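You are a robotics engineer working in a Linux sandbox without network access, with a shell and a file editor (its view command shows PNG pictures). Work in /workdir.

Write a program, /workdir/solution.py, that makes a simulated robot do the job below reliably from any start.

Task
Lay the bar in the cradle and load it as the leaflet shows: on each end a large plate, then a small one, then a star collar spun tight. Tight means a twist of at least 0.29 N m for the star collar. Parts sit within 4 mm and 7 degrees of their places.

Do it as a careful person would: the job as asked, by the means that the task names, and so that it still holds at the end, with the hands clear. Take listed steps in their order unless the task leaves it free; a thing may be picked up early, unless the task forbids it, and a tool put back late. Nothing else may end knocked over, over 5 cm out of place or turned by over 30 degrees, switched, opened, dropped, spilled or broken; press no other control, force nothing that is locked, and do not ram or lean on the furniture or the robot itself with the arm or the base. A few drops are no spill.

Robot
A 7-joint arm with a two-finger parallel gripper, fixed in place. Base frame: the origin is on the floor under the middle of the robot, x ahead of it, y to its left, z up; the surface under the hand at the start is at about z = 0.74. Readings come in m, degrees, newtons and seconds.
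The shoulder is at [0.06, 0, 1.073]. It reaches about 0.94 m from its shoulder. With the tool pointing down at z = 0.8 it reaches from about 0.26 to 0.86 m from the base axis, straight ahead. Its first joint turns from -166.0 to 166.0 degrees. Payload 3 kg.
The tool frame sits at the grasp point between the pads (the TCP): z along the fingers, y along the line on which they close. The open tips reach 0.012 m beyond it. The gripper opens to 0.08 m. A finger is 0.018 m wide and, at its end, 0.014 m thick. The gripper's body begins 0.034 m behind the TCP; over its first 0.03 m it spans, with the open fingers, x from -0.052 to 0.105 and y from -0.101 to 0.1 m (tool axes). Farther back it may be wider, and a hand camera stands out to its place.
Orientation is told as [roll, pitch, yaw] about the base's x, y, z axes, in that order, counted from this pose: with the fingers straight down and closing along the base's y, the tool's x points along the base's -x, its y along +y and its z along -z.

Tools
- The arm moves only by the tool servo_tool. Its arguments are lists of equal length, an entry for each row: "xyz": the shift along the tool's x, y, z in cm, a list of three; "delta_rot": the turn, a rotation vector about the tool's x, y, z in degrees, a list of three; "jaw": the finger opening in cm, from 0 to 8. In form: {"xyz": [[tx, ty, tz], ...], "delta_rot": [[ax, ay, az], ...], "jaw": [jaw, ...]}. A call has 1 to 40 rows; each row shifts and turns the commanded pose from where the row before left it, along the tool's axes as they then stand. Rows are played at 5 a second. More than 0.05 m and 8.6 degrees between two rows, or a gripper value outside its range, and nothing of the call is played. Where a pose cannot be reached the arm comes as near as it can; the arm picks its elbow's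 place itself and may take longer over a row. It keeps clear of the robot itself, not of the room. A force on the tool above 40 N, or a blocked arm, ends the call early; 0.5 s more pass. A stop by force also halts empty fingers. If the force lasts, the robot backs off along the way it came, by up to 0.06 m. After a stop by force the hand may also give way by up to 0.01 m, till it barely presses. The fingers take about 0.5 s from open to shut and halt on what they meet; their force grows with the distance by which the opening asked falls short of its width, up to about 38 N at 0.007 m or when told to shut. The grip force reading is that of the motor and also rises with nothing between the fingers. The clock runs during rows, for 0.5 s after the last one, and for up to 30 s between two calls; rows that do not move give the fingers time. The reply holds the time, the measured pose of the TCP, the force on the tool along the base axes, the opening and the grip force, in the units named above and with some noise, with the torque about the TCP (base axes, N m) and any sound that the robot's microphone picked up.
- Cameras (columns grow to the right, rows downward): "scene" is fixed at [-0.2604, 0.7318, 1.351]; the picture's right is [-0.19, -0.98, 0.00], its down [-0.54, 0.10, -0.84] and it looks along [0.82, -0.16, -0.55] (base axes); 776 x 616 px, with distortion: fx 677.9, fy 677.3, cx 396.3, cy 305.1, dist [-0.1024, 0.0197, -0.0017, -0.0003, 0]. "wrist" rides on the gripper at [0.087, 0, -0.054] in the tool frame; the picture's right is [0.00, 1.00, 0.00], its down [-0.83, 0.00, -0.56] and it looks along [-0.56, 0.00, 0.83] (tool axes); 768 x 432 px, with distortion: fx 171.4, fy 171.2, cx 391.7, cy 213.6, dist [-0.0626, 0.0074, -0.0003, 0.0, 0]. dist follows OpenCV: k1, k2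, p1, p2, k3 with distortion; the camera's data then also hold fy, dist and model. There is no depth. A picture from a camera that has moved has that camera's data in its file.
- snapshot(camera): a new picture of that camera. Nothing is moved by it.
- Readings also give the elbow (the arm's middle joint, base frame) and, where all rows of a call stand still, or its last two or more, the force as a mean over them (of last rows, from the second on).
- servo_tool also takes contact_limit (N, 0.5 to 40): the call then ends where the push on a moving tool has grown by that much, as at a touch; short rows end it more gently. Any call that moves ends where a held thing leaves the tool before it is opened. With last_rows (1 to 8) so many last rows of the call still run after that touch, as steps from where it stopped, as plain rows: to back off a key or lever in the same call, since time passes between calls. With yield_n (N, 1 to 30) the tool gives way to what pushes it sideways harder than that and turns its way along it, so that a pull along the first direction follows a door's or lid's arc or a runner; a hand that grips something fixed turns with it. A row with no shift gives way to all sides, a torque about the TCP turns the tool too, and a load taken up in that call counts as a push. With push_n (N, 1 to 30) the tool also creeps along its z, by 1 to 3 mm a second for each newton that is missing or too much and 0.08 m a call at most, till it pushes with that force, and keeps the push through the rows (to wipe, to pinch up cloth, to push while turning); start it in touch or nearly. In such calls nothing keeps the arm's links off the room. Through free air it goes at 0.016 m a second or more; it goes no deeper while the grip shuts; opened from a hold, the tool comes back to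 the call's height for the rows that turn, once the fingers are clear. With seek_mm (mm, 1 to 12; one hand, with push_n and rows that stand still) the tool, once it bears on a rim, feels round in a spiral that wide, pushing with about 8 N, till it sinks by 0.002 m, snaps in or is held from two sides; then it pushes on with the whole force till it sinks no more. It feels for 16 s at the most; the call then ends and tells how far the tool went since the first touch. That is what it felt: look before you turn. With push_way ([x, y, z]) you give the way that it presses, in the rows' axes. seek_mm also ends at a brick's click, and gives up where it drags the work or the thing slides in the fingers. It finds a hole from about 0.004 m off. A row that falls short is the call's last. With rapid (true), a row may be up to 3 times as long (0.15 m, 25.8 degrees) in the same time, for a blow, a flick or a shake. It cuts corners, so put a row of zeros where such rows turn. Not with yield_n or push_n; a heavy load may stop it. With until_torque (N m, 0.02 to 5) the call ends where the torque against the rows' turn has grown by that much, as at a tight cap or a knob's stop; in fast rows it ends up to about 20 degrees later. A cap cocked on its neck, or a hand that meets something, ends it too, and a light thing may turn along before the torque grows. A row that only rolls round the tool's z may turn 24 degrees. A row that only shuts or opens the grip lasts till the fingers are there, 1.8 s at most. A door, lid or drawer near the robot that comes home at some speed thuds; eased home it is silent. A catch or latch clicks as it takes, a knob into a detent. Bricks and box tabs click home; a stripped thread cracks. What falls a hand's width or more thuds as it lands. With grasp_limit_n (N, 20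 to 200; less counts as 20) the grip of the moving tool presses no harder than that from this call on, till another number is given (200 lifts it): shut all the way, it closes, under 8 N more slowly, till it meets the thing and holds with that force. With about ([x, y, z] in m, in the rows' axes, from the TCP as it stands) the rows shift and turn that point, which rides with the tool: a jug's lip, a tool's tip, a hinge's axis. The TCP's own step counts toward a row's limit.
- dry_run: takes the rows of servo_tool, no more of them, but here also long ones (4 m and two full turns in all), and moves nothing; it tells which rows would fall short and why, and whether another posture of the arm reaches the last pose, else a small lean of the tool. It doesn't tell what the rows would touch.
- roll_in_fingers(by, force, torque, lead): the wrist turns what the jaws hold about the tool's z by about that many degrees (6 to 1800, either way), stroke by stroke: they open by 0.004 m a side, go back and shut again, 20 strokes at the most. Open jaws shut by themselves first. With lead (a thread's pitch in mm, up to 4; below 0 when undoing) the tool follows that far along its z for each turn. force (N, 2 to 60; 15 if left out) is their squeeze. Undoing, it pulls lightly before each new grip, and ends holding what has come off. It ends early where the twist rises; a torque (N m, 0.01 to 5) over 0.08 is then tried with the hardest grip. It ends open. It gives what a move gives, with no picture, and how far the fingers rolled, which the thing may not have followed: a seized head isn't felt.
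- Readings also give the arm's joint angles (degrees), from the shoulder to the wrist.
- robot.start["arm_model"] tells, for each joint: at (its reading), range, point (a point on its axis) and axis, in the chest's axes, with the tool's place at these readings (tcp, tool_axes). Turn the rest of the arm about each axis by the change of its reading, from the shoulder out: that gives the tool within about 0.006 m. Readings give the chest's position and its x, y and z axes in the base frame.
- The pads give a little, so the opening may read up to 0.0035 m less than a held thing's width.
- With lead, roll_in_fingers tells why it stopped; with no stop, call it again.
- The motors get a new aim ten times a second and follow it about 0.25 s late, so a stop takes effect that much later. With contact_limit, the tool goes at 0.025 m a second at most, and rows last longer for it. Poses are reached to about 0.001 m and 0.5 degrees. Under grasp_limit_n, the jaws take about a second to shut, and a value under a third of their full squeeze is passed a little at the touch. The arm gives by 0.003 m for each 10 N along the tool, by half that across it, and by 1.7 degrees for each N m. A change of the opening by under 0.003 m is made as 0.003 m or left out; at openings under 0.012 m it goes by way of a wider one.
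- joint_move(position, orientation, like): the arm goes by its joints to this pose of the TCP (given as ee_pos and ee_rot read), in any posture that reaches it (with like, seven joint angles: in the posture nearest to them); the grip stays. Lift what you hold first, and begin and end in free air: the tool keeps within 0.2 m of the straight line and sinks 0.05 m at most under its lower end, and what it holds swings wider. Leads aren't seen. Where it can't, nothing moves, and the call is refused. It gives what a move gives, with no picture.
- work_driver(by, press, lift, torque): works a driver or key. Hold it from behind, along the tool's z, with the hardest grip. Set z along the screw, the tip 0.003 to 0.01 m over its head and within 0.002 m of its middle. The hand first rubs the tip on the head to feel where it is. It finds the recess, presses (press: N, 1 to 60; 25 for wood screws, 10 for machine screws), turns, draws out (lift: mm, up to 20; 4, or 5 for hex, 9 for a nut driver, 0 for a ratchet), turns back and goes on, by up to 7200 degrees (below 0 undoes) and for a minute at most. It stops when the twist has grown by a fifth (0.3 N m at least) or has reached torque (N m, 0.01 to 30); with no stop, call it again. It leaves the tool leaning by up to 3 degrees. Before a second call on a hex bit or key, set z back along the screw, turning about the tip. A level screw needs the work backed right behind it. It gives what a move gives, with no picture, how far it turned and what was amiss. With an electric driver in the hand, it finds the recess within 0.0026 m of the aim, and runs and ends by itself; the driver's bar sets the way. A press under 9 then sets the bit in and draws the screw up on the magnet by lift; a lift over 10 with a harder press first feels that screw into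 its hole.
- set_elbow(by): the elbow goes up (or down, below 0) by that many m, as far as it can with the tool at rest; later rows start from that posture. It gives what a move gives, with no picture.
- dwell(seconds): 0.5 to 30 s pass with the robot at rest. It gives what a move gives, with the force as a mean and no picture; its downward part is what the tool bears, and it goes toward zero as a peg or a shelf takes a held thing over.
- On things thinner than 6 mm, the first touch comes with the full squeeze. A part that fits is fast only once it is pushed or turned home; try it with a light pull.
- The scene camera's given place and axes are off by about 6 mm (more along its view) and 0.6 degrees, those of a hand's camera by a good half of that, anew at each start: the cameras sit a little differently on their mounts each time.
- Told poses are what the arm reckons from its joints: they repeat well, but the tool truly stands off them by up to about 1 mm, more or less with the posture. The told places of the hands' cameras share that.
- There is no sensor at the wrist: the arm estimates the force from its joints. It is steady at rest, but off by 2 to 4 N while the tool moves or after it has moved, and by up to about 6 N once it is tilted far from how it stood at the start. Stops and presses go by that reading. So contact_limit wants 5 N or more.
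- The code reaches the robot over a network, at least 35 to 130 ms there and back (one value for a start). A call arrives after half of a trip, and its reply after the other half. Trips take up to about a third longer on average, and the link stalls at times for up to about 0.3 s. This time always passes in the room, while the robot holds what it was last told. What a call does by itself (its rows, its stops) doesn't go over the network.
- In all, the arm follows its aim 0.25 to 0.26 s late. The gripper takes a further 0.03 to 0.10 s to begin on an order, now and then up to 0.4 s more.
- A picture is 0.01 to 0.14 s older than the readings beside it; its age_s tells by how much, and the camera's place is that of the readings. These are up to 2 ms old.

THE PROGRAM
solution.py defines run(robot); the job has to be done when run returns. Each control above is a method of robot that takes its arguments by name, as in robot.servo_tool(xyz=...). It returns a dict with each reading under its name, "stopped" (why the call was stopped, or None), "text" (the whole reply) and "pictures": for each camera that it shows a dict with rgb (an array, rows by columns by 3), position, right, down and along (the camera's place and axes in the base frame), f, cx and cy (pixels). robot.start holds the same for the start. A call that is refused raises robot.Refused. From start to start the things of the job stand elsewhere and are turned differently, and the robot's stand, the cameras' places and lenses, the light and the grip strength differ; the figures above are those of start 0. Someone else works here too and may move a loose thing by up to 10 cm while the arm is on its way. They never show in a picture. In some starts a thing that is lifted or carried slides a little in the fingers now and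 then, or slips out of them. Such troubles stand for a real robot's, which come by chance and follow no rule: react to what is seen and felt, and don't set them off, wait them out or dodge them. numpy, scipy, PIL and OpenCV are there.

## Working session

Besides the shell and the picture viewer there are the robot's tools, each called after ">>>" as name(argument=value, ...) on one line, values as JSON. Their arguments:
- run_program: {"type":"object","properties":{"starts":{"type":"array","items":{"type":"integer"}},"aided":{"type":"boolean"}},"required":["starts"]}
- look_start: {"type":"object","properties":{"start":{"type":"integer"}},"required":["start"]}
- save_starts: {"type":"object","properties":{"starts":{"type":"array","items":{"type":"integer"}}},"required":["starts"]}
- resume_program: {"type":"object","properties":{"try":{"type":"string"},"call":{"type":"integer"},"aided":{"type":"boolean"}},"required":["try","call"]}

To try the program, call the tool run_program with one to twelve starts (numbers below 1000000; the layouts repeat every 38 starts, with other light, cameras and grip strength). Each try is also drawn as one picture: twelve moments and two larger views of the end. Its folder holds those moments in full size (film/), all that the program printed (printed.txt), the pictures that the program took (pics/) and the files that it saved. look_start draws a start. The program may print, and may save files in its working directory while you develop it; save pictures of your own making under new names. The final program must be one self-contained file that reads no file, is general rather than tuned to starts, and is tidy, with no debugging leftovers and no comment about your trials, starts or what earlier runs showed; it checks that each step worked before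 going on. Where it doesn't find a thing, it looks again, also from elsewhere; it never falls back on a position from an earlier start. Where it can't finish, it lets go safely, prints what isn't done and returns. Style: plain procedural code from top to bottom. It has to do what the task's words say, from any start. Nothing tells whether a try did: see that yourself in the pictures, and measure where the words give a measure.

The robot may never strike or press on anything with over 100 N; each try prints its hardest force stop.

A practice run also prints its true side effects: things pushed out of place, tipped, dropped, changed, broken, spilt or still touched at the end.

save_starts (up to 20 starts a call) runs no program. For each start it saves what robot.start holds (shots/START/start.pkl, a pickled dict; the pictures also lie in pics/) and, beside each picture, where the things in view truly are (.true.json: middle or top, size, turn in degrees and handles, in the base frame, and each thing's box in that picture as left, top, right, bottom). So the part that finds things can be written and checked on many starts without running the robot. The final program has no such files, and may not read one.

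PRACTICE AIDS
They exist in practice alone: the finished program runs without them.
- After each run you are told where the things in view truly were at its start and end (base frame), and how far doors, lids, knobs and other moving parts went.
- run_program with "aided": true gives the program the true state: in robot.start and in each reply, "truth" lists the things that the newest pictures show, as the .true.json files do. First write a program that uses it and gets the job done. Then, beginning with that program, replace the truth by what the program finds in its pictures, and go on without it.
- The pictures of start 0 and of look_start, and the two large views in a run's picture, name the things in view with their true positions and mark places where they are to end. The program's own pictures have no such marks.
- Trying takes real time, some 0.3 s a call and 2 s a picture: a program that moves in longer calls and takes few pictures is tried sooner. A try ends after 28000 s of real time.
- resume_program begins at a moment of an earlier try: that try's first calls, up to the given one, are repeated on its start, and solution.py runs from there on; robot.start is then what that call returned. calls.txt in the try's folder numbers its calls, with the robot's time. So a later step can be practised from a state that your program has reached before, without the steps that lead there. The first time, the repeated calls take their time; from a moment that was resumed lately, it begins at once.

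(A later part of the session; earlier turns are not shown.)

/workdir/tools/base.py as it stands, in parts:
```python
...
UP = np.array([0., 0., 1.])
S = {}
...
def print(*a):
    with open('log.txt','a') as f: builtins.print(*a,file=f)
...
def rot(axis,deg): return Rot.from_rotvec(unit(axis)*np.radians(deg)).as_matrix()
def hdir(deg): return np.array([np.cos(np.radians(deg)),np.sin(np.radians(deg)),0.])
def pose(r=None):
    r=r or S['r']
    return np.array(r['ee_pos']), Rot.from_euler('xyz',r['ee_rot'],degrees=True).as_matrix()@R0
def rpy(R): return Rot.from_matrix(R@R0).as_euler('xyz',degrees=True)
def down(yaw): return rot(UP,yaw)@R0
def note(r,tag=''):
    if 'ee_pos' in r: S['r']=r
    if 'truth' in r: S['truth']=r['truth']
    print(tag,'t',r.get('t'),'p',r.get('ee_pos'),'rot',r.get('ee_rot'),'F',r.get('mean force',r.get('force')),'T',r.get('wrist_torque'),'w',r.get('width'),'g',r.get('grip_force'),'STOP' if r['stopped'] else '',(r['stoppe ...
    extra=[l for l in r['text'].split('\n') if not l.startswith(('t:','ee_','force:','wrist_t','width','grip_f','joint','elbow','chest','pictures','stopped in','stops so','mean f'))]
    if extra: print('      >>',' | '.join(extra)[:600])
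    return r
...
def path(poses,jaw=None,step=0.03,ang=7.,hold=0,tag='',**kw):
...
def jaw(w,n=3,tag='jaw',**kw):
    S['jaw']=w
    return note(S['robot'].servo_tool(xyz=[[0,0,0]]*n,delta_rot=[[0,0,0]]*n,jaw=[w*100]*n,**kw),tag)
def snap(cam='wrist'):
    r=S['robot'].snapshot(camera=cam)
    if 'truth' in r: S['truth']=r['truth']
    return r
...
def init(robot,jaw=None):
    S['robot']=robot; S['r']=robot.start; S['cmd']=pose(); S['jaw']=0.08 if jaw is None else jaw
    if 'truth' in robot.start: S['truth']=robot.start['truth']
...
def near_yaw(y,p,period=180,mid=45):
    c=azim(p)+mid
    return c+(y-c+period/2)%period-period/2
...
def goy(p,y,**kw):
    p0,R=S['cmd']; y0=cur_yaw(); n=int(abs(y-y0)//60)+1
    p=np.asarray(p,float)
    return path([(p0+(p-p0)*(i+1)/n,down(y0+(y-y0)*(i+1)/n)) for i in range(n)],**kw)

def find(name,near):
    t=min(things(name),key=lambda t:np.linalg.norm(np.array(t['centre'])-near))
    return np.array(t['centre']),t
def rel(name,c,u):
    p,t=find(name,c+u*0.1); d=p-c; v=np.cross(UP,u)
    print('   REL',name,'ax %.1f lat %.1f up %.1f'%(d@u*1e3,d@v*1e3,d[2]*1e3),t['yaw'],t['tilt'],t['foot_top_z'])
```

```bash
cd /workdir && head -1 runs/018_start37/log.txt | cut -c1-2500; grep -E "##|>>" runs/018_start37/log.txt | cut -c1-170; tail -1 runs/018_start37/log.txt | cut -c1-2500
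```

```text
[{'name': 'dumbbell cradle', 'centre': [0.417, 0.559, 0.788], 'size': [0.13, 0.16, 0.097], 'yaw': -45.0, 'tilt': 0, 'foot_top_z': [0.74, 0.837]}, {'name': 'dumbbell bar', 'centre': [0.416, 0.56, 0.825], 'size': [0.044, 0.044, 0.216], 'yaw': 45.0, 'tilt': 90, 'foot_top_z': [0.795, 0.854]}, {'name': 'large weight plate', 'centre': [0.205, 0.625, 0.794], 'size': [0.092, 0.092, 0.013], 'yaw': 53.0, 'tilt': 90, 'foot_top_z': [0.746, 0.842]}, {'name': 'small weight plate', 'centre': [0.165, 0.659, 0.784], 'size': [0.073, 0.073, 0.012], 'yaw': -127.0, 'tilt': 90, 'foot_top_z': [0.747, 0.822]}, {'name': 'large weight plate', 'centre': [0.463, 0.511, 0.825], 'size': [0.092, 0.092, 0.013], 'yaw': 45.0, 'tilt': 90, 'foot_top_z': [0.764, 0.887]}, {'name': 'small weight plate', 'centre': [0.472, 0.503, 0.826], 'size': [0.073, 0.073, 0.012], 'yaw': 45.0, 'tilt': 90, 'foot_top_z': [0.774, 0.877]}, {'name': 'star collar', 'centre': [0.123, 0.689, 0.772], 'size': [0.048, 0.051, 0.018], 'yaw': 136.0, 'tilt': 90, 'foot_top_z': [0.748, 0.796]}, {'name': 'star collar', 'centre': [0.483, 0.493, 0.825], 'size': [0.048, 0.051, 0.018], 'yaw': 45.0, 'tilt': 90, 'foot_top_z': [0.791, 0.859]}, {'name': 'plate stand', 'centre': [0.583, 0.413, 0.751], 'size': [0.16, 0.09, 0.022], 'yaw': -57.0, 'tilt': 0, 'foot_top_z': [0.74, 0.762]}, {'name': 'leaflet', 'centre': [0.575, 0.697, 0.873], 'size': [0.42, 0.193, 0.265], 'yaw': -43.0, 'tilt': 0, 'foot_top_z': [0.74, 1.005]}, {'name': 'plate stand', 'centre': [0.165, 0.658, 0.751], 'size': [0.16, 0.09, 0.022], 'yaw': -37.0, 'tilt': 0, 'foot_top_z': [0.74, 0.762]}]
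   ## back th -30.1 tq 0.21 Fz -1.8 Fax -0.2 Flat -1.0 ax 97.3 lat -1.4 z 2.4 w 0.066 bar [0.795, 0.854] [0.791, 0.859]
   ## press th -30.1 tq 0.19 Fz -1.6 Fax -0.1 Flat -1.1 ax 97.3 lat -1.4 z 2.4 w 0.066 bar [0.795, 0.854] [0.791, 0.859]
   ## turn th -27.0 tq 0.11 Fz -1.0 Fax -1.2 Flat 0.3 ax 97.6 lat -1.1 z 3.2 w 0.066 bar [0.795, 0.854] [0.791, 0.859]
   ## turn th -23.9 tq 0.14 Fz -1.2 Fax -0.7 Flat -0.2 ax 97.3 lat -1.3 z 3.2 w 0.066 bar [0.795, 0.854] [0.791, 0.859]
   ## turn th -20.9 tq -0.10 Fz -0.8 Fax -0.4 Flat 0.5 ax 97.4 lat -1.3 z 3.3 w 0.066 bar [0.795, 0.854] [0.791, 0.859]
   ## turn th -18.2 tq 0.04 Fz -0.8 Fax -0.4 Flat 0.6 ax 97.4 lat -0.8 z 3.2 w 0.066 bar [0.795, 0.854] [0.791, 0.859]
   ## turn th -15.4 tq 0.10 Fz -1.6 Fax -0.8 Flat -0.2 ax 97.5 lat -0.8 z 3.3 w 0.066 bar [0.795, 0.854] [0.791, 0.859]
   ## turn th -10.2 tq 0.07 Fz -1.5 Fax -0.3 Flat 0.3 ax 97.4 lat -0.8 z 3.1 w 0.066 bar [0.795, 0.854] [0.791, 0.859]
   ## turn th -5.1 tq 0.12 Fz -0.6 Fax -0.3 Flat -0.0 ax 97.4 lat -0.7 z 3.3 w 0.066 bar [0.795, 0.854] [0.791, 0.859]
   ## turn th -0.1 tq 0.08 Fz -0.4 Fax -0.2 Flat -0.5 ax 97.2 lat -0.0 z 3.1 w 0.066 bar [0.795, 0.854] [0.791, 0.859]
   ## turn th 10.0 tq -0.09 Fz -0.8 Fax -0.0 Flat 0.4 ax 97.5 lat -0.1 z 3.3 w 0.066 bar [0.795, 0.854] [0.791, 0.859]
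   ## turn th 20.0 tq -0.04 Fz -1.4 Fax 0.2 Flat 0.5 ax 97.6 lat 1.1 z 3.1 w 0.066 bar [0.795, 0.854] [0.791, 0.859]
   ## turn th 29.9 tq 0.07 Fz -1.1 Fax 1.1 Flat -0.8 ax 97.2 lat 1.6 z 2.7 w 0.066 bar [0.795, 0.854] [0.791, 0.859]
   ## unpress th 29.9 tq 0.08 Fz -1.3 Fax 1.2 Flat -1.0 ax 97.1 lat 1.6 z 2.8 w 0.066 bar [0.795, 0.854] [0.791, 0.859]
   ## open th 29.9 tq 0.07 Fz -1.3 Fax 1.2 Flat -1.0 ax 97.0 lat 1.6 z 2.8 w 0.066 bar [0.795, 0.854] [0.791, 0.859]
   ## back th -30.1 tq 0.13 Fz -1.3 Fax -1.0 Flat -0.4 ax 98.1 lat -1.6 z 2.9 w 0.066 bar [0.795, 0.854] [0.791, 0.859]
   ## shut th -30.1 tq 0.18 Fz -1.5 Fax -1.3 Flat -1.1 ax 97.4 lat -1.6 z 2.9 w 0.0473 bar [0.795, 0.854] [0.791, 0.859]
   ## press th -30.1 tq 0.20 Fz -1.8 Fax -1.3 Flat -1.0 ax 97.4 lat -1.6 z 2.9 w 0.0473 bar [0.795, 0.854] [0.791, 0.859]
   ## turn th -27.2 tq 0.17 Fz -1.4 Fax -0.4 Flat -0.9 ax 97.4 lat -1.1 z 3.1 w 0.0473 bar [0.796, 0.854] [0.791, 0.858]
   ## turn th -24.0 tq 0.07 Fz -1.6 Fax -0.2 Flat -0.2 ax 97.4 lat -1.0 z 3.3 w 0.0473 bar [0.797, 0.853] [0.792, 0.858]
   ## turn th -21.0 tq 0.13 Fz -0.8 Fax 0.0 Flat 0.2 ax 97.4 lat -1.0 z 3.4 w 0.0473 bar [0.797, 0.853] [0.793, 0.857]
   ## turn th -18.0 tq 0.17 Fz -0.9 Fax 0.5 Flat -0.3 ax 97.5 lat -0.8 z 3.4 w 0.0473 bar [0.798, 0.852] [0.793, 0.857]
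   ## turn th -15.0 tq 0.30 Fz -1.8 Fax -0.1 Flat -2.1 ax 97.4 lat -0.6 z 3.4 w 0.0473 bar [0.799, 0.851] [0.794, 0.856]
   ## turn th -10.2 tq -0.03 Fz -1.6 Fax 1.0 Flat 0.8 ax 97.5 lat -0.2 z 3.6 w 0.0473 bar [0.8, 0.849] [0.796, 0.854]
   ## turn th -5.2 tq 0.13 Fz -0.8 Fax 0.5 Flat -0.5 ax 97.6 lat -0.0 z 3.7 w 0.0473 bar [0.802, 0.848] [0.797, 0.853]
   ## turn th 0.1 tq -0.01 Fz -0.3 Fax 0.3 Flat -0.6 ax 97.6 lat 0.3 z 3.7 w 0.0473 bar [0.802, 0.848] [0.799, 0.85]
   ## turn th 10.1 tq 0.04 Fz -1.0 Fax -0.9 Flat 0.1 ax 97.8 lat 0.9 z 3.5 w 0.0473 bar [0.798, 0.851] [0.796, 0.854]
   ## turn th 19.8 tq 0.15 Fz 0.1 Fax 0.0 Flat 2.1 ax 97.7 lat 1.0 z 3.4 w 0.0473 bar [0.796, 0.854] [0.793, 0.857]
   ## turn th 29.6 tq 0.05 Fz -0.8 Fax 1.8 Flat 1.2 ax 97.7 lat 1.7 z 3.3 w 0.0473 bar [0.795, 0.855] [0.791, 0.859]
   ## unpress th 29.6 tq 0.05 Fz -1.0 Fax 2.9 Flat 0.8 ax 97.7 lat 1.6 z 3.3 w 0.0473 bar [0.795, 0.855] [0.791, 0.859]
   ## open th 29.8 tq 0.16 Fz -0.6 Fax 0.9 Flat -0.6 ax 97.0 lat 1.4 z 3.0 w 0.0663 bar [0.795, 0.855] [0.792, 0.858]
   ## back th -29.9 tq 0.31 Fz -1.3 Fax 0.4 Flat -1.1 ax 97.8 lat -1.3 z 3.0 w 0.0663 bar [0.795, 0.855] [0.792, 0.858]
   ## shut th -30.1 tq -0.08 Fz 1.7 Fax 0.9 Flat -2.4 ax 97.8 lat -2.1 z 4.2 w 0.0471 bar [0.795, 0.855] [0.791, 0.859]
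   ## press th -30.4 tq -0.01 Fz 7.6 Fax 0.7 Flat -3.7 ax 97.8 lat -1.9 z 4.0 w 0.0471 bar [0.794, 0.856] [0.791, 0.859]
   ## turn th -27.4 tq 0.12 Fz 5.9 Fax -0.3 Flat -4.5 ax 97.9 lat -1.7 z 3.8 w 0.0471 bar [0.794, 0.857] [0.79, 0.859]
   ## turn th -24.2 tq 0.20 Fz 7.0 Fax 0.1 Flat -5.2 ax 97.9 lat -1.4 z 3.9 w 0.0471 bar [0.794, 0.857] [0.79, 0.859]
   ## turn th -21.2 tq 0.01 Fz 5.8 Fax -1.0 Flat -1.9 ax 98.0 lat -1.1 z 4.2 w 0.0471 bar [0.793, 0.858] [0.79, 0.859]
   ## turn th -18.0 tq 0.03 Fz 5.6 Fax 0.3 Flat -2.8 ax 98.0 lat -0.7 z 4.2 w 0.0471 bar [0.793, 0.858] [0.789, 0.859]
   ## turn th -15.4 tq 0.32 Fz 5.7 Fax 0.7 Flat -1.8 ax 97.9 lat -0.5 z 4.3 w 0.0471 bar [0.793, 0.858] [0.789, 0.859]
   ## turn th -10.6 tq 0.25 Fz 6.9 Fax 1.0 Flat -3.8 ax 97.8 lat -0.2 z 4.4 w 0.0471 bar [0.793, 0.858] [0.789, 0.859]
   ## turn th -5.2 tq 0.22 Fz 5.9 Fax -0.1 Flat -3.9 ax 97.8 lat 0.2 z 4.5 w 0.0471 bar [0.794, 0.858] [0.79, 0.859]
   ## turn th -0.1 tq 0.03 Fz 7.0 Fax 0.7 Flat -3.0 ax 97.7 lat 0.6 z 4.7 w 0.0471 bar [0.794, 0.857] [0.791, 0.858]
   ## turn th 9.7 tq 0.11 Fz 7.2 Fax 0.9 Flat -1.3 ax 97.7 lat 1.3 z 4.5 w 0.0471 bar [0.796, 0.855] [0.793, 0.856]
   ## turn th 20.0 tq -0.00 Fz 6.7 Fax 0.1 Flat -0.9 ax 97.8 lat 2.1 z 4.1 w 0.0471 bar [0.799, 0.852] [0.796, 0.853]
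   ## turn th 29.7 tq 0.07 Fz 7.8 Fax 1.0 Flat -0.9 ax 97.8 lat 2.6 z 3.9 w 0.0471 bar [0.802, 0.849] [0.8, 0.849]
   ## unpress th 29.8 tq 0.15 Fz 1.3 Fax 0.9 Flat 2.2 ax 97.7 lat 2.3 z 4.3 w 0.0471 bar [0.803, 0.848] [0.8, 0.849]
   ## open th 30.1 tq 0.03 Fz -0.0 Fax 0.4 Flat 0.6 ax 97.0 lat 2.0 z 2.3 w 0.066 bar [0.803, 0.847] [0.8, 0.849]
   ## back th -29.9 tq 0.06 Fz -1.2 Fax -0.1 Flat -0.9 ax 97.8 lat -1.6 z 2.2 w 0.066 bar [0.802, 0.848] [0.799, 0.851]
   ## shut th -30.0 tq 0.04 Fz 0.0 Fax 0.3 Flat -2.4 ax 98.2 lat -1.9 z 4.3 w 0.0471 bar [0.802, 0.847] [0.801, 0.849]
   ## press th -30.2 tq -0.04 Fz 11.4 Fax 1.6 Flat -3.5 ax 98.5 lat -1.8 z 3.5 w 0.0471 bar [0.802, 0.849] [0.8, 0.849]
   ## turn th -27.4 tq 0.02 Fz 10.3 Fax 1.6 Flat -5.8 ax 98.7 lat -1.4 z 3.1 w 0.0471 bar [0.8, 0.852] [0.799, 0.849]
   ## turn th -24.2 tq -0.21 Fz 10.7 Fax 0.7 Flat -4.8 ax 98.6 lat -0.9 z 3.1 w 0.0471 bar [0.799, 0.854] [0.798, 0.85]
   ## turn th -21.4 tq 0.09 Fz 8.2 Fax 1.2 Flat -3.4 ax 98.7 lat -0.6 z 3.0 w 0.0471 bar [0.798, 0.855] [0.796, 0.851]
   ## turn th -18.8 tq 0.09 Fz 9.6 Fax 0.6 Flat -2.8 ax 98.8 lat -0.5 z 3.1 w 0.0471 bar [0.797, 0.856] [0.795, 0.852]
   ## turn th -15.7 tq 0.11 Fz 8.7 Fax 0.8 Flat -2.0 ax 98.9 lat -0.4 z 3.1 w 0.0471 bar [0.796, 0.858] [0.794, 0.853]
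   ## turn th -10.6 tq 0.06 Fz 8.6 Fax 2.4 Flat -2.5 ax 99.3 lat -0.0 z 2.8 w 0.0471 bar [0.795, 0.86] [0.792, 0.854]
   ## turn th -5.5 tq 0.03 Fz 7.3 Fax 1.9 Flat -2.1 ax 99.5 lat 0.5 z 2.4 w 0.0471 bar [0.793, 0.862] [0.791, 0.855]
   ## turn th -0.8 tq 0.28 Fz 9.1 Fax 2.8 Flat -4.6 ax 99.1 lat 0.6 z 2.7 w 0.0471 bar [0.792, 0.863] [0.79, 0.856]
   ## turn th 9.7 tq 0.05 Fz 9.2 Fax 2.5 Flat -2.8 ax 99.1 lat 1.1 z 2.8 w 0.0471 bar [0.792, 0.863] [0.788, 0.858]
   ## turn th 19.5 tq 0.08 Fz 8.7 Fax 3.8 Flat -2.0 ax 99.3 lat 2.1 z 2.4 w 0.0471 bar [0.791, 0.864] [0.788, 0.858]
   ## turn th 29.6 tq 0.13 Fz 10.1 Fax 3.4 Flat -2.1 ax 99.1 lat 2.7 z 2.2 w 0.0471 bar [0.792, 0.862] [0.789, 0.858]
   ## unpress th 29.8 tq -0.04 Fz -0.1 Fax 3.1 Flat 2.3 ax 98.1 lat 1.8 z 3.6 w 0.0471 bar [0.794, 0.857] [0.79, 0.859]
   ## open th 30.1 tq -0.05 Fz -0.7 Fax 0.7 Flat 0.5 ax 97.2 lat 1.2 z 2.3 w 0.066 bar [0.795, 0.854] [0.791, 0.859]
[{'name': 'dumbbell cradle', 'centre': [0.417, 0.559, 0.788], 'size': [0.13, 0.16, 0.097], 'yaw': -45.0, 'tilt': 0, 'foot_top_z': [0.74, 0.837]}, {'name': 'dumbbell bar', 'centre': [0.417, 0.56, 0.825], 'size': [0.044, 0.044, 0.216], 'yaw': -135.0, 'tilt': 90, 'foot_top_z': [0.795, 0.854]}, {'name': 'large weight plate', 'centre': [0.205, 0.625, 0.794], 'size': [0.092, 0.092, 0.013], 'yaw': 53.0, 'tilt': 90, 'foot_top_z': [0.746, 0.842]}, {'name': 'small weight plate', 'centre': [0.165, 0.659, 0.784], 'size': [0.073, 0.073, 0.012], 'yaw': -127.0, 'tilt': 90, 'foot_top_z': [0.747, 0.822]}, {'name': 'large weight plate', 'centre': [0.464, 0.512, 0.824], 'size': [0.092, 0.092, 0.013], 'yaw': -135.0, 'tilt': 90, 'foot_top_z': [0.763, 0.886]}, {'name': 'small weight plate', 'centre': [0.473, 0.503, 0.824], 'size': [0.073, 0.073, 0.012], 'yaw': -135.0, 'tilt':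 90, 'foot_top_z': [0.773, 0.876]}, {'name': 'star collar', 'centre': [0.123, 0.689, 0.772], 'size': [0.048, 0.051, 0.018], 'yaw': 136.0, 'tilt': 90, 'foot_top_z': [0.748, 0.796]}, {'name': 'star collar', 'centre': [0.484, 0.493, 0.825], 'size': [0.048, 0.051, 0.018], 'yaw': -135.0, 'tilt': 90, 'foot_top_z': [0.791, 0.859]}, {'name': 'plate stand', 'centre': [0.583, 0.413, 0.751], 'size': [0.16, 0.09, 0.022], 'yaw': -57.0, 'tilt': 0, 'foot_top_z': [0.74, 0.762]}, {'name': 'leaflet', 'centre': [0.575, 0.697, 0.873], 'size': [0.42, 0.193, 0.265], 'yaw': -43.0, 'tilt': 0, 'foot_top_z': [0.74, 1.005]}, {'name': 'plate stand', 'centre': [0.165, 0.658, 0.751], 'size': [0.16, 0.09, 0.022], 'yaw': -37.0, 'tilt': 0, 'foot_top_z': [0.74, 0.762]}]
```

```bash
cd /workdir && cat > exp.py <<'E'
def run(robot):
    init(robot,0.066)
    c=np.array([0.417,0.559,0.825]); e=-45; u=hdir(e); v=np.cross(UP,u); Rv=down(135)
    goy(c+u*0.11+[0,0,0.1],135); goy(c+[0,0,0.1],135,jaw=0.05); snap(); goy(c,135,hold=3); snap()
    def at(th,dz=0):
        Q=rot(-u,th); return c+UP*dz, Q@Rv
    def sweep(tag,dz):
        out=[]
        for sg in (1,-1,1,-1):
            T=[];F=[];E=[]
            for th in np.linspace(-20,20,11)[1:]*sg:
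                r=path([at(th,dz)],ang=4.1,hold=1); p,R=pose()
                T.append(np.array(r['wrist_torque'])@u); f=np.array(r['force']); F.append([f@u,f@v,f[2]]); E.append(-Rot.from_matrix(R@at(th)[1].T).as_rotvec(degrees=True)@u)
            print('##',tag,sg,'T %.3f sd %.3f'%(np.mean(T[1:]),np.std(T[1:])),'F',np.mean(F,0),'ang %.2f'%np.mean(E[1:]),'z',pose()[0][2])
        snap(); print('##',find('bar',c)[1])
    path([at(-20)]); sweep('open',0)
    jaw(0,4); sweep('shut0',0)
    path([at(-20,-0.004)]); sweep('shut4',-0.004)
    path([at(-20,-0.008)]); sweep('shut8',-0.008)
    path([at(0,0)]); jaw(0.05); goy(c+[0,0,0.1],135); snap()
E
cat tools/base.py exp.py > solution.py
```

```text
(no output)
```

>>> resume_program(try="017_start37", call=270, aided=true)

```text
start 37: the program ran to its end; ended at 616 s after 177 calls; force stops 0; side effects: none; picture: runs/019_start37/film.png
truly, at the start (base frame, m): dumbbell cradle middle [0.417, 0.559, 0.788], turned -45.0 degrees; dumbbell bar middle [0.347, 0.44, 0.762], turned -129.0 degrees; large weight plate middle [0.205, 0.625, 0.794], turned 53.0 degrees; small weight plate middle [0.165, 0.659, 0.784], turned -127.0 degrees; large weight plate middle [0.556, 0.458, 0.794], turned -147.0 degrees; small weight plate middle [0.582, 0.412, 0.784], turned 33.0 degrees; star collar middle [0.123, 0.689, 0.772], turned 136.0 degrees; star collar middle [0.611, 0.369, 0.772], turned -64.0 degrees; plate stand middle [0.583, 0.413, 0.751], turned -57.0 degrees
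truly, at the end (base frame, m): dumbbell cradle middle [0.417, 0.559, 0.788], turned -45.0 degrees; dumbbell bar middle [0.416, 0.559, 0.825], turned 45.0 degrees; large weight plate middle [0.205, 0.625, 0.794], turned 53.0 degrees; small weight plate middle [0.165, 0.659, 0.784], turned -127.0 degrees; large weight plate middle [0.464, 0.511, 0.826], turned 45.0 degrees; small weight plate middle [0.472, 0.503, 0.826], turned 45.0 degrees; star collar middle [0.123, 0.689, 0.772], turned 136.0 degrees; star collar middle [0.483, 0.493, 0.825], turned 45.0 degrees; leaflet middle [0.575, 0.697, 0.873], turned -43.0 degrees; plate stand middle [0.583, 0.413, 0.751], turned -57.0 degrees; plate stand middle [0.165, 0.658, 0.751], turned -37.0 degrees
```

```bash
cd /workdir && grep -E "##|>>" runs/019_start37/log.txt | cut -c1-200; ls runs/019_start37/pics
```

```text
## open 1 T 0.021 sd 0.057 F [-0.0636 -0.0212 -0.59  ] ang -0.10 z 0.8255
## open -1 T 0.082 sd 0.089 F [ 0.1273 -0.198  -1.09  ] ang 0.06 z 0.8251
## open 1 T 0.026 sd 0.057 F [ 0.1556  0.0283 -0.64  ] ang -0.07 z 0.825
## open -1 T 0.077 sd 0.115 F [-0.3323 -0.2192 -0.82  ] ang 0.03 z 0.8249
## {'name': 'dumbbell bar', 'centre': [0.416, 0.56, 0.825], 'size': [0.044, 0.044, 0.216], 'yaw': 45.0, 'tilt': 90, 'foot_top_z': [0.795, 0.854]}
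## shut0 1 T 0.096 sd 0.115 F [-0.0424  0.4667 -0.49  ] ang -0.09 z 0.825
## shut0 -1 T 0.085 sd 0.082 F [ 0.3889 -2.1001 -0.31  ] ang 0.11 z 0.8252
## shut0 1 T 0.102 sd 0.134 F [-0.0849  0.6081 -0.06  ] ang -0.09 z 0.8252
## shut0 -1 T 0.061 sd 0.072 F [-0.4384 -1.6405 -0.37  ] ang 0.10 z 0.8249
## {'name': 'dumbbell bar', 'centre': [0.416, 0.559, 0.825], 'size': [0.044, 0.044, 0.216], 'yaw': 45.0, 'tilt': 90, 'foot_top_z': [0.795, 0.855]}
## shut4 1 T 0.043 sd 0.057 F [ 0.799  -2.1001  6.84  ] ang -0.47 z 0.8248
## shut4 -1 T -0.037 sd 0.060 F [-0.396  -4.2851  7.08  ] ang 0.00 z 0.8246
## shut4 1 T 0.079 sd 0.119 F [-0.0566 -1.5556  5.71  ] ang -0.39 z 0.8243
## shut4 -1 T -0.039 sd 0.082 F [ 0.1131 -3.3375  6.49  ] ang 0.03 z 0.8242
## {'name': 'dumbbell bar', 'centre': [0.416, 0.559, 0.825], 'size': [0.044, 0.044, 0.216], 'yaw': 45.0, 'tilt': 90, 'foot_top_z': [0.795, 0.855]}
## shut8 1 T 0.131 sd 0.055 F [ 1.2021 -4.9215 11.34  ] ang -0.53 z 0.8212
## shut8 -1 T -0.035 sd 0.133 F [ 0.601  -3.7406  7.88  ] ang -0.02 z 0.8209
## shut8 1 T 0.116 sd 0.044 F [ 0.3394 -2.8001  8.12  ] ang -0.40 z 0.821
## shut8 -1 T -0.020 sd 0.070 F [ 0.4243 -4.2144  7.76  ] ang -0.01 z 0.8209
## {'name': 'dumbbell bar', 'centre': [0.416, 0.559, 0.825], 'size': [0.044, 0.044, 0.216], 'yaw': 45.0, 'tilt': 90, 'foot_top_z': [0.794, 0.856]}
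316_wrist.json
316_wrist.png
318_wrist.json
318_wrist.png
361_wrist.json
361_wrist.png
405_wrist.json
405_wrist.png
448_wrist.json
448_wrist.png
492_wrist.json
492_wrist.png
496_wrist.json
496_wrist.png
```

```bash
cd /workdir && cat > exp.py <<'E'
def run(robot):
    init(robot,0.066)
    c=np.array([0.417,0.559,0.825]); e=-45; u=hdir(e); v=np.cross(UP,u); Rv=down(135)
    c=c-v*0.0005
    def atc(th,dz=0):
        Q=rot(-u,th); Rt=rot(v,15)@Rv
        return c+u*0.0975+Q@(UP*0.003)+UP*dz, Q@Rt
    def atb(th,dz=0):
        Q=rot(-u,th); return c+UP*dz, Q@Rv
    def trial(tag,at,shut,dz,w):
        for ang in (2,8):
          for lim in (0.1,0.2,0.3,0.45):
            path([at(th) for th in (0,-30)],jaw=w,hold=1)
            if shut: jaw(0,2)
            r=path([at(-30,dz)],hold=1); f=r['force']; t0=np.array(r['wrist_torque'])@u
            r=path([at(th,dz) for th in (-10,10,30)],ang=ang,until_torque=lim); p,R=pose()
            th=-Rot.from_matrix(R@at(0)[1].T).as_rotvec(degrees=True)@u
            print('##',tag,'speed',ang,'lim',lim,'reached %.1f'%th,'F0',f,'F',r['force'],'T0 %.2f T %.2f'%(t0,np.array(r['wrist_torque'])@u),(r['stopped'] or '')[:60])
            jaw(w,1)
            if not r['stopped']: break
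    trial('air',atc,False,0,0.066)
    trial('collar',atc,True,0,0.066)
    trial('collar-3',atc,True,-0.003,0.066)
    path([atc(0)])
    goy(c+u*0.11+[0,0,0.1],135); goy(c+[0,0,0.1],135,jaw=0.05); goy(c,135,hold=3)
    jaw(0,4)
    for k in range(1,9):
        r=goy(c-UP*0.002*k,135,hold=2); print('## press',k*2,r['ee_pos'],r['force'],r['width'],r['grip_force'])
        r=note(robot.dwell(seconds=2)); print('## press',k*2,r['ee_pos'],r['force'])
    jaw(0.05); goy(c+[0,0,0.1],135); snap()
E
cat tools/base.py exp.py > solution.py
```

```text
(no output)
```

>>> resume_program(try="017_start37", call=270, aided=true)

```text
start 37: the program ran to its end; ended at 619 s after 85 calls; force stops 2, the hardest at 40 N; side effects: none; picture: runs/020_start37/film.png
truly, at the start (base frame, m): dumbbell cradle middle [0.417, 0.559, 0.788], turned -45.0 degrees; dumbbell bar middle [0.347, 0.44, 0.762], turned -129.0 degrees; large weight plate middle [0.205, 0.625, 0.794], turned 53.0 degrees; small weight plate middle [0.165, 0.659, 0.784], turned -127.0 degrees; large weight plate middle [0.556, 0.458, 0.794], turned -147.0 degrees; small weight plate middle [0.582, 0.412, 0.784], turned 33.0 degrees; star collar middle [0.123, 0.689, 0.772], turned 136.0 degrees; star collar middle [0.611, 0.369, 0.772], turned -64.0 degrees; plate stand middle [0.583, 0.413, 0.751], turned -57.0 degrees
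truly, at the end (base frame, m): dumbbell cradle middle [0.417, 0.559, 0.788], turned -45.0 degrees; dumbbell bar middle [0.416, 0.56, 0.825], turned 45.0 degrees; large weight plate middle [0.205, 0.625, 0.794], turned 53.0 degrees; small weight plate middle [0.165, 0.659, 0.784], turned -127.0 degrees; large weight plate middle [0.464, 0.512, 0.826], turned 45.0 degrees; small weight plate middle [0.473, 0.504, 0.826], turned 45.0 degrees; star collar middle [0.123, 0.689, 0.772], turned 136.0 degrees; star collar middle [0.483, 0.493, 0.825], turned 45.0 degrees; leaflet middle [0.575, 0.697, 0.873], turned -43.0 degrees; plate stand middle [0.583, 0.413, 0.751], turned -57.0 degrees; plate stand middle [0.165, 0.658, 0.751], turned -37.0 degrees
```

```bash
cd /workdir && grep -E "##" runs/020_start37/log.txt | cut -c1-220; grep -E ">>" runs/020_start37/log.txt | cut -c1-400 | sort | uniq | head
```

```text
## air speed 2 lim 0.1 reached 28.9 F0 [-0.4, -0.4, -1.6] F [0.8, -0.7, 0.5] T0 0.11 T 0.08 stopped in row 30: the torque grew by the amount asked; the 
## air speed 2 lim 0.2 reached 26.9 F0 [-1.3, -0.1, -1.2] F [-0.6, -1.6, -1.4] T0 0.11 T 0.11 stopped in row 31: the torque grew by the amount asked; the 
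## air speed 2 lim 0.3 reached 29.7 F0 [0.1, -0.4, -1.6] F [0.0, -0.2, -0.8] T0 0.13 T -0.03 
## air speed 8 lim 0.1 reached 29.8 F0 [-1.4, 0.0, -0.7] F [0.4, -1.1, -0.4] T0 0.14 T 0.06 
## collar speed 2 lim 0.1 reached 8.3 F0 [0.4, -0.4, -1.7] F [-0.1, -0.3, -1.1] T0 0.26 T 0.13 stopped in row 21: the torque grew by the amount asked; the 
## collar speed 2 lim 0.2 reached -23.0 F0 [0.2, 0.6, -1.3] F [-0.3, -1.3, -1.4] T0 -0.03 T 0.10 stopped in row 5: the torque grew by the amount asked; the c
## collar speed 2 lim 0.3 reached 30.0 F0 [-1.2, -0.5, -1.0] F [3.3, 1.2, -0.4] T0 0.21 T 0.09 
## collar speed 8 lim 0.1 reached 30.1 F0 [0.2, 0.2, -1.5] F [2.6, -0.3, 0.1] T0 0.13 T -0.02 
## collar-3 speed 2 lim 0.1 reached -3.2 F0 [-1.5, -0.4, 4.1] F [-0.7, -0.3, -0.4] T0 0.16 T -0.04 stopped in row 16: the torque grew by the amount asked; the 
## collar-3 speed 2 lim 0.2 reached 9.7 F0 [-2.9, -0.3, 6.6] F [-0.7, -1.0, 0.5] T0 0.13 T -0.00 stopped in row 22: the torque grew by the amount asked; the 
## collar-3 speed 2 lim 0.3 reached 29.4 F0 [-1.3, -1.8, 3.8] F [0.3, -0.8, 6.5] T0 0.21 T 0.13 
## collar-3 speed 8 lim 0.1 reached 17.5 F0 [-1.2, -0.1, 6.4] F [-0.6, 0.0, 0.8] T0 -0.01 T 0.01 stopped in row 8: the torque grew by the amount asked; the c
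## collar-3 speed 8 lim 0.2 reached 29.8 F0 [-0.6, -1.1, 4.0] F [-1.1, -3.1, 5.2] T0 0.18 T 0.08 
## press 2 [0.4174, 0.5586, 0.8247] [-1.0, -2.2, 4.5] 0.0276 28.1
## press 2 [0.4174, 0.5586, 0.8247] [-1.0, -2.2, 4.5]
## press 4 [0.4174, 0.5586, 0.8247] [-2.0, -3.9, 8.4] 0.0276 28.7
## press 4 [0.4174, 0.5586, 0.8247] [-2.0, -3.6, 8.4]
## press 6 [0.4174, 0.5586, 0.8247] [-3.0, -5.4, 12.3] 0.0276 28.9
## press 6 [0.4175, 0.5587, 0.8247] [-2.9, -5.2, 12.2]
## press 8 [0.4175, 0.5587, 0.8247] [-4.1, -6.9, 16.2] 0.0276 28.3
## press 8 [0.4175, 0.5588, 0.8247] [-3.9, -6.7, 16.1]
## press 10 [0.4176, 0.5589, 0.8246] [-5.0, -8.6, 19.9] 0.0276 29.4
## press 10 [0.4176, 0.5589, 0.8246] [-4.8, -8.5, 19.8]
## press 12 [0.4176, 0.559, 0.8241] [-5.6, -10.1, 22.7] 0.0276 29.2
## press 12 [0.4179, 0.559, 0.8242] [-5.5, -9.9, 22.6]
## press 14 [0.4179, 0.559, 0.8239] [-1.1, -4.5, 3.8] 0.0276 29.1
## press 14 [0.4179, 0.559, 0.8239] [-1.5, -4.4, 4.2]
## press 16 [0.4177, 0.5592, 0.8226] [-2.2, -4.9, 2.6] 0.0276 29.4
## press 16 [0.4177, 0.5592, 0.8226] [-2.4, -5.1, 2.8]
```

```bash
cd /workdir && grep -E "REL small" runs/017_start37/log.txt | cut -c1-150 | awk '{printf "%s/%s/%s %s%s | ", $4,$6,$8,$11,$12}'; echo; cat > exp.py <<'E'
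def resync():
    r=path([S['cmd']],hold=2); S['cmd']=(pose()[0]*0.5+0.5*pose()[0],S['cmd'][1]); 
    note(S['robot'].joint_move(position=list(S['cmd'][0]),orientation=list(rpy(S['cmd'][1])),like=r['joint angles']),'jm')
def push_home(c,u,ye,frm,to,name):
    goy(c+u*(frm+0.025)+[0,0,0.08],ye,jaw=0.0); goy(c+u*(frm+0.025)+[0,0,0.029],ye)
    goy(c+u*(to+0.014)+[0,0,0.029],ye,step=0.004,tag='push'); snap(); rel(name,c,u); rel('bar',c,u)
    goy(pose()[0]+u*0.006,ye); goy(pose()[0]+[0,0,0.08],ye); snap(); rel(name,c,u)
def plate(name,c,e,a,near,h,stop,w):
    u=hdir(e)
    p,_=find(name,near); y=near_yaw(a-90,p); ye=near_yaw(e+90,c+u*0.1)
    goy(p*[1,1,0]+[0,0,0.93],y,jaw=0.036); snap(); p,_=find(name,p)
    goy(p*[1,1,0]+[0,0,0.88],y);goy(p+[0,0,h],y,hold=2)
    jaw(0,5); goy(p*[1,1,0]+[0,0,0.92],y,hold=3,tag='lift')
    q=c+u*0.125
    goy(q+[0,0,0.09],ye); goy(q+[0,0,h],ye,hold=3); snap(); rel(name,c,u)
    d=find(name,q)[0]-q; d-=u*(d@u)
    goy(q+[0,0,h]-d,ye,hold=3); snap(); rel(name,c,u)
    goy(c+u*stop+[0,0,h]-d,ye,step=0.004,tag='insert'); snap(); rel(name,c,u); rel('bar',c,u)
    jaw(w,4); goy(pose()[0]+[0,0,0.07],ye); snap(); rel(name,c,u)
    return ye
def collar(c,e,a,pk):
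    u=hdir(e)
    p=pk; y=near_yaw(a+180,p,360)
    goy(p*[1,1,0]+[0,0,0.93],y,jaw=0.075); snap(); p,_=find('collar',p); goy(p+[0,0,0.005],y,hold=2); snap()
    jaw(0,5); goy(p*[1,1,0]+[0,0,0.9],y,hold=3,tag='lift'); snap()
    q=c+u*0.128; ye=near_yaw(e+180,q,360)
    goy(q+[0,0,0.08],ye); goy(q+[0,0,0.005],ye,hold=3); snap(); rel('collar',c,u)
    d=find('collar',q)[0]-q; d-=u*(d@u)
    goy(q+[0,0,0.005]-d,ye,hold=3); snap(); rel('collar',c,u)
    goy(c+u*0.103+[0,0,0.005]-d,ye,step=0.002,tag='insert'); snap(); rel('collar',c,u); rel('bar',c,u)
    Rv=down(ye)
    def at(ax,th,tilt,off):
        Q=rot(-u,th); Rt=rot(np.cross(UP,u),tilt)@Rv
        return c+u*ax+Q@(UP*off), Q@Rt
    path([at(0.103,th,0,0.005) for th in (10,20,30)],step=0.003,ang=5,tag='first')
    snap(); rel('collar',c,u); rel('bar',c,u)
    jaw(0.07,3); snap(); rel('collar',c,u)
    if find('collar',c+u*0.1)[0][2]<0.81: return
    for k in range(36):
        ax=max(0.1075-k*0.00033,0.098)
        path([at(ax,th,15,0.003) for th in (30,10,-10,-30)],jaw=0.066,ang=8)
        jaw(0,1)
        r=path([at(ax-0.002*(th+30)/360,th,15,0.003) for th in (-10,10,30)],ang=7,tag='stroke')
        r=jaw(0.066,1)
        if k%3==2 or k>28: snap(); rel('collar',c,u); rel('bar',c,u)
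    path([at(ax,0,15,0.003)])
    goy(pose()[0]+u*0.03+[0,0,0.1],ye); snap()
def run(robot):
    init(robot)
    b,t=find('bar',np.zeros(3)); y=near_yaw(t['yaw']+90,b,mid=90)
    goy(b+[0,0,0.15],y); snap('scene'); b,t=find('bar',b); y=near_yaw(t['yaw']+90,b,mid=90)
    goy(b+[0,0,0.08],y); goy(b+[0,0,0.001],y,hold=2); jaw(0,5); goy(b+[0,0,0.11],y,hold=2)
    c,t=find('cradle',b); c[2]=0.825; e=near_yaw(t['yaw'],c,mid=90)
    goy(c+[0,0,0.05],e); snap('scene');c,t=find('cradle',b); c[2]=0.825; e=near_yaw(t['yaw'],c,mid=90)
    goy(c+[0,0,0.03],e); goy(c-[0,0,0.001],e,step=0.005,tag='bar down'); jaw(0.05,4); goy(c+[0,0,0.12],e); snap('scene')
    sides=[]
    for e1 in (e-180,e):
        u=hdir(e1); near=c+u*0.25
        pl,_=find('large',near); pk,_=find('collar',near); ps,_=find('small',near); d=pk-pl; a=np.degrees(np.arctan2(d[1],d[0]))
        sides.append((e1,a,pl,ps,pk))
    for e1,a,pl,ps,pk in sides:
        snap('scene'); plate('large',c,e1,a,pl,0.037,0.068,0.02)
    for e1,a,pl,ps,pk in sides:
        snap('scene'); ye=plate('small',c,e1,a,ps,0.028,0.099,0.0175)
        push_home(c,hdir(e1),ye,0.106,0.085,'small')
    for e1,a,pl,ps,pk in sides:
        snap('scene'); collar(c,e1,a,pk)
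E
cat tools/base.py exp.py > solution.py
```

```text
124.5/1.4/0.0 [0.788,0.863] | 124.5/-0.0/0.0 [0.788,0.863] | 101.1/-0.7/1.0 [0.788,0.863] | 101.1/-0.7/-1.0 [0.786,0.862] | 98.3/-0.7/-1.0 [0.786,0.862] | 98.3/-0.7/-1.0 [0.786,0.862] | 85.6/-0.7/-1.0 [0.783,0.865] | 85.6/-0.7/-1.0 [0.783,0.865] | 86.3/-0.0/-1.0 [0.783,0.865] | 85.6/-0.7/-1.0 [0.785,0.863] | 85.6/-0.7/-1.0 [0.785,0.863] | 85.6/-0.7/-1.0 [0.786,0.862] | 84.9/-1.4/-1.0 [0.784,0.863] | 85.6/-0.7/-1.0 [0.784,0.864] | 85.6/-0.7/-1.0 [0.784,0.864] | 84.1/-0.7/-1.0 [0.784,0.864] | 82.7/-0.7/-1.0 [0.784,0.864] | 82.7/-0.7/-1.0 [0.783,0.865] | 81.3/-0.7/-1.0 [0.783,0.865] | 82.0/-0.0/-1.0 [0.779,0.869] | 82.7/-0.7/-1.0 [0.777,0.871] | 82.7/-0.7/-1.0 [0.776,0.872] | 82.7/-0.7/-1.0 [0.776,0.872] | 81.3/-0.7/-1.0 [0.776,0.872] | 82.0/-1.4/-1.0 [0.776,0.872] | 81.3/-0.7/-1.0 [0.775,0.873] | 81.3/-0.7/-1.0 [0.775,0.873] | 80.6/-0.0/-1.0 [0.773,0.875] | 80.6/-1.4/-1.0 [0.772,0.875] | 80.6/-1.4/-1.0 [0.772,0.875] | 80.6/-1.4/-1.0 [0.772,0.876] | 80.6/-1.4/-1.0 [0.772,0.875] | 79.9/-0.7/-1.0 [0.772,0.875] | 79.9/-0.7/-1.0 [0.772,0.876] | 79.9/-0.7/-1.0 [0.772,0.876] | 79.9/-0.7/-1.0 [0.772,0.875] | 79.2/-1.4/-1.0 [0.772,0.876] | 79.2/-1.4/-1.0 [0.772,0.876] | 79.2/-0.0/-1.0 [0.778,0.87] | 79.2/-1.4/-1.0 [0.78,0.868] | 78.5/-0.7/-1.0 [0.782,0.866] | 78.5/-0.7/-1.0 [0.782,0.866] | 78.5/-0.7/-1.0 [0.781,0.867] | 79.2/-0.0/-1.0 [0.78,0.869] | 79.2/-1.4/0.0 [0.778,0.871] | 78.5/-0.7/1.0 [0.774,0.877] | 
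```

>>> run_program(starts=[37], aided=true)

```text
start 37: the program ran to its end; ended at 748 s after 459 calls; force stops 0; side effects: none; picture: runs/021_start37/film.png
truly, at the start (base frame, m): dumbbell cradle middle [0.417, 0.559, 0.788], turned -45.0 degrees; dumbbell bar middle [0.347, 0.44, 0.762], turned -129.0 degrees; large weight plate middle [0.205, 0.625, 0.794], turned 53.0 degrees; small weight plate middle [0.165, 0.659, 0.784], turned -127.0 degrees; large weight plate middle [0.556, 0.458, 0.794], turned -147.0 degrees; small weight plate middle [0.582, 0.412, 0.784], turned 33.0 degrees; star collar middle [0.123, 0.689, 0.772], turned 136.0 degrees; star collar middle [0.611, 0.369, 0.772], turned -64.0 degrees; plate stand middle [0.583, 0.413, 0.751], turned -57.0 degrees
truly, at the end (base frame, m): dumbbell cradle middle [0.417, 0.559, 0.788], turned -45.0 degrees; dumbbell bar middle [0.417, 0.558, 0.825], turned -135.0 degrees; large weight plate middle [0.37, 0.606, 0.824], turned 45.0 degrees; small weight plate middle [0.361, 0.614, 0.824], turned -135.0 degrees; large weight plate middle [0.465, 0.51, 0.824], turned -135.0 degrees; small weight plate middle [0.474, 0.501, 0.824], turned -135.0 degrees; star collar middle [0.351, 0.625, 0.825], turned -135.0 degrees; star collar middle [0.484, 0.491, 0.825], turned 45.0 degrees; plate stand middle [0.164, 0.658, 0.751], turned -37.0 degrees; leaflet middle [0.575, 0.697, 0.873], turned -43.0 degrees; plate stand middle [0.583, 0.414, 0.751], turned -57.0 degrees
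```

```bash
cd /workdir && grep -E "REL|STOP|>>|^push|^insert|^first" runs/021_start37/log.txt | cut -c1-170 | tail -90
```

```text
   REL bar ax -0.7 lat -0.7 up 0.0 -135.0 90 [0.799, 0.85]
   REL collar ax 95.5 lat -0.7 up 0.0 -135.0 90 [0.791, 0.859]
   REL bar ax -0.7 lat -0.7 up 0.0 -135.0 90 [0.8, 0.85]
   REL collar ax 95.5 lat -0.7 up 0.0 -135.0 90 [0.791, 0.859]
   REL bar ax -0.7 lat -0.7 up 0.0 -135.0 90 [0.799, 0.85]
   REL collar ax 94.8 lat -0.0 up 0.0 -135.0 90 [0.801, 0.849]
   REL bar ax -0.7 lat -0.7 up 0.0 -135.0 90 [0.799, 0.85]
   REL collar ax 94.0 lat -0.7 up 0.0 45.0 90 [0.79, 0.859]
   REL bar ax -0.7 lat -0.7 up 0.0 -135.0 90 [0.8, 0.85]
   REL collar ax 94.0 lat -0.7 up 0.0 45.0 90 [0.791, 0.859]
   REL bar ax -0.7 lat -0.7 up 0.0 -135.0 90 [0.8, 0.85]
   REL collar ax 94.0 lat -0.7 up 0.0 45.0 90 [0.8, 0.85]
   REL bar ax -0.7 lat -0.7 up 0.0 -135.0 90 [0.799, 0.85]
   REL collar ax 128.7 lat 0.0 up 0.0 -9.0 90 [0.801, 0.849]
   REL collar ax 128.7 lat 0.0 up 0.0 -8.0 90 [0.801, 0.849]
insert t 442.3 p [0.3412, 0.6342, 0.8298] rot [0.2, 0.0, -45.1] F [-5.4, 6.1, -2.4] T [-0.21, -0.13, -0.21] w 0.0504 g 28.8  
   REL collar ax 106.8 lat 0.7 up 0.0 55.0 90 [0.801, 0.849]
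   REL bar ax 0.7 lat 0.7 up 0.0 -135.0 90 [0.8, 0.85]
first t 444.4 p [0.3405, 0.6317, 0.8293] rot [30.0, 0.2, -44.8] F [-4.9, 3.0, -3.9] T [0.09, -0.13, -0.12] w 0.0504 g 28.8  
   REL collar ax 105.4 lat 0.7 up 0.0 45.0 90 [0.791, 0.858]
   REL bar ax -0.7 lat 0.7 up 0.0 -135.0 90 [0.8, 0.85]
   REL collar ax 105.4 lat 0.7 up 0.0 45.0 90 [0.792, 0.858]
      >> out of reach, approached as far as the arm can: row 11 (row 11: the arm is stretched; short by 0.001 m and 4.0 degrees)
      >> out of reach, approached as far as the arm can: row 10 (row 10: the arm is stretched; short by 0.001 m and 4.0 degrees)
      >> out of reach, approached as far as the arm can: row 10 (row 10: the arm is stretched; short by 0.001 m and 4.0 degrees)
   REL collar ax 105.4 lat -0.7 up 0.0 -135.0 90 [0.794, 0.856]
   REL bar ax 0.0 lat 0.0 up 0.0 -135.0 90 [0.8, 0.85]
      >> out of reach, approached as far as the arm can: row 10 (row 10: the arm is stretched; short by 0.001 m and 4.0 degrees)
      >> out of reach, approached as far as the arm can: row 10 (row 10: the arm is stretched; short by 0.001 m and 4.0 degrees)
      >> out of reach, approached as far as the arm can: row 10 (row 10: the arm is stretched; short by 0.0 m and 5.0 degrees)
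   REL collar ax 104.7 lat 0.0 up 0.0 -135.0 90 [0.801, 0.849]
   REL bar ax 0.7 lat 0.7 up 0.0 -135.0 90 [0.8, 0.85]
      >> out of reach, approached as far as the arm can: row 10 (row 10: the arm is stretched; short by 0.001 m and 4.0 degrees)
      >> out of reach, approached as far as the arm can: row 10 (row 10: the arm is stretched; short by 0.001 m and 4.0 degrees)
      >> out of reach, approached as far as the arm can: row 10 (row 10: the arm is stretched; short by 0.0 m and 5.0 degrees)
   REL collar ax 103.2 lat 0.0 up 0.0 45.0 90 [0.801, 0.849]
   REL bar ax 0.7 lat 0.7 up 0.0 -135.0 90 [0.8, 0.85]
      >> out of reach, approached as far as the arm can: row 10 (row 10: the arm is stretched; short by 0.001 m and 4.0 degrees)
      >> out of reach, approached as far as the arm can: row 10 (row 10: the arm is stretched; short by 0.001 m and 5.0 degrees)
      >> out of reach, approached as far as the arm can: row 10 (row 10: the arm is stretched; short by 0.001 m and 4.0 degrees)
   REL collar ax 103.2 lat 0.0 up 0.0 -135.0 90 [0.801, 0.849]
   REL bar ax 0.0 lat 0.0 up 0.0 -135.0 90 [0.8, 0.85]
      >> out of reach, approached as far as the arm can: row 10 (row 10: the arm is stretched; short by 0.001 m and 4.0 degrees)
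      >> out of reach, approached as far as the arm can: row 10 (row 10: the arm is stretched; short by 0.0 m and 4.0 degrees)
      >> out of reach, approached as far as the arm can: row 10 (row 10: the arm is stretched; short by 0.003 m and 3.0 degrees)
   REL collar ax 101.8 lat 0.0 up 0.0 46.0 90 [0.801, 0.849]
   REL bar ax 0.7 lat 0.7 up 0.0 -135.0 90 [0.8, 0.85]
      >> out of reach, approached as far as the arm can: row 10 (row 10: the arm is stretched; short by 0.0 m and 4.0 degrees)
      >> out of reach, approached as far as the arm can: row 10 (row 10: the arm is stretched; short by 0.001 m and 4.0 degrees)
      >> out of reach, approached as far as the arm can: row 10 (row 10: the arm is stretched; short by 0.0 m and 4.0 degrees)
   REL collar ax 101.8 lat 0.0 up 0.0 -135.0 90 [0.801, 0.849]
   REL bar ax 0.7 lat 0.7 up 0.0 -135.0 90 [0.8, 0.85]
      >> out of reach, approached as far as the arm can: row 10 (row 10: the arm is stretched; short by 0.001 m and 4.0 degrees)
      >> out of reach, approached as far as the arm can: row 10 (row 10: the arm is stretched; short by 0.002 m and 3.0 degrees)
      >> out of reach, approached as far as the arm can: row 10 (row 10: the arm is stretched; short by 0.002 m and 3.0 degrees)
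   REL collar ax 100.4 lat 0.0 up 0.0 45.0 90 [0.801, 0.849]
   REL bar ax 0.7 lat 0.7 up 0.0 -135.0 90 [0.8, 0.85]
      >> out of reach, approached as far as the arm can: row 10 (row 10: the arm is stretched; short by 0.001 m and 3.0 degrees)
      >> out of reach, approached as far as the arm can: row 10 (row 10: the arm is stretched; short by 0.001 m and 3.0 degrees)
      >> out of reach, approached as far as the arm can: row 10 (row 10: the arm is stretched; short by 0.001 m and 3.0 degrees)
   REL collar ax 99.0 lat 0.0 up 0.0 -135.0 90 [0.801, 0.849]
   REL bar ax 0.7 lat 0.7 up 0.0 -135.0 90 [0.8, 0.85]
      >> out of reach, approached as far as the arm can: row 10 (row 10: the arm is stretched; short by 0.002 m and 3.0 degrees)
      >> out of reach, approached as far as the arm can: row 10 (row 10: the arm is stretched; short by 0.001 m and 3.0 degrees)
      >> out of reach, approached as far as the arm can: row 10 (row 10: the arm is stretched; short by 0.001 m and 3.0 degrees)
   REL collar ax 97.6 lat 0.0 up 0.0 46.0 90 [0.801, 0.849]
   REL bar ax 0.7 lat 0.7 up 0.0 -135.0 90 [0.8, 0.85]
      >> out of reach, approached as far as the arm can: row 10 (row 10: the arm is stretched; short by 0.001 m and 3.0 degrees)
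      >> out of reach, approached as far as the arm can: row 10 (row 10: the arm is stretched; short by 0.001 m and 3.0 degrees)
      >> out of reach, approached as far as the arm can: row 10 (row 10: the arm is stretched; short by 0.001 m and 3.0 degrees)
   REL collar ax 96.2 lat 0.0 up 0.0 -135.0 90 [0.801, 0.849]
   REL bar ax -0.7 lat 0.7 up 0.0 -135.0 90 [0.8, 0.85]
      >> out of reach, approached as far as the arm can: row 10 (row 10: the arm is stretched; short by 0.001 m and 3.0 degrees)
   REL collar ax 95.5 lat 0.7 up 0.0 45.0 90 [0.791, 0.859]
   REL bar ax -0.7 lat 0.7 up 0.0 -135.0 90 [0.8, 0.85]
      >> out of reach, approached as far as the arm can: row 10 (row 10: the arm is stretched; short by 0.001 m and 3.0 degrees)
   REL collar ax 94.8 lat 0.0 up 0.0 45.0 90 [0.791, 0.859]
   REL bar ax -0.7 lat 0.7 up 0.0 -135.0 90 [0.8, 0.85]
      >> out of reach, approached as far as the arm can: row 10 (row 10: the arm is stretched; short by 0.001 m and 3.0 degrees)
   REL collar ax 94.8 lat 1.4 up 0.0 45.0 90 [0.801, 0.849]
   REL bar ax -0.7 lat 0.7 up 0.0 -135.0 90 [0.8, 0.85]
      >> out of reach, approached as far as the arm can: row 10 (row 10: the arm is stretched; short by 0.001 m and 3.0 degrees)
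   REL collar ax 94.8 lat 0.0 up 0.0 -135.0 90 [0.791, 0.859]
   REL bar ax -0.7 lat 0.7 up 0.0 -135.0 90 [0.8, 0.85]
      >> out of reach, approached as far as the arm can: row 10 (row 10: the arm is stretched; short by 0.001 m and 3.0 degrees)
   REL collar ax 94.0 lat 0.7 up 0.0 -135.0 90 [0.791, 0.859]
   REL bar ax -0.7 lat 0.7 up 0.0 -135.0 90 [0.8, 0.85]
      >> out of reach, approached as far as the arm can: row 10 (row 10: the arm is stretched; short by 0.001 m and 3.0 degrees)
   REL collar ax 93.3 lat 0.0 up 0.0 -135.0 90 [0.801, 0.849]
   REL bar ax -0.7 lat 0.7 up 0.0 -135.0 90 [0.8, 0.85]
```

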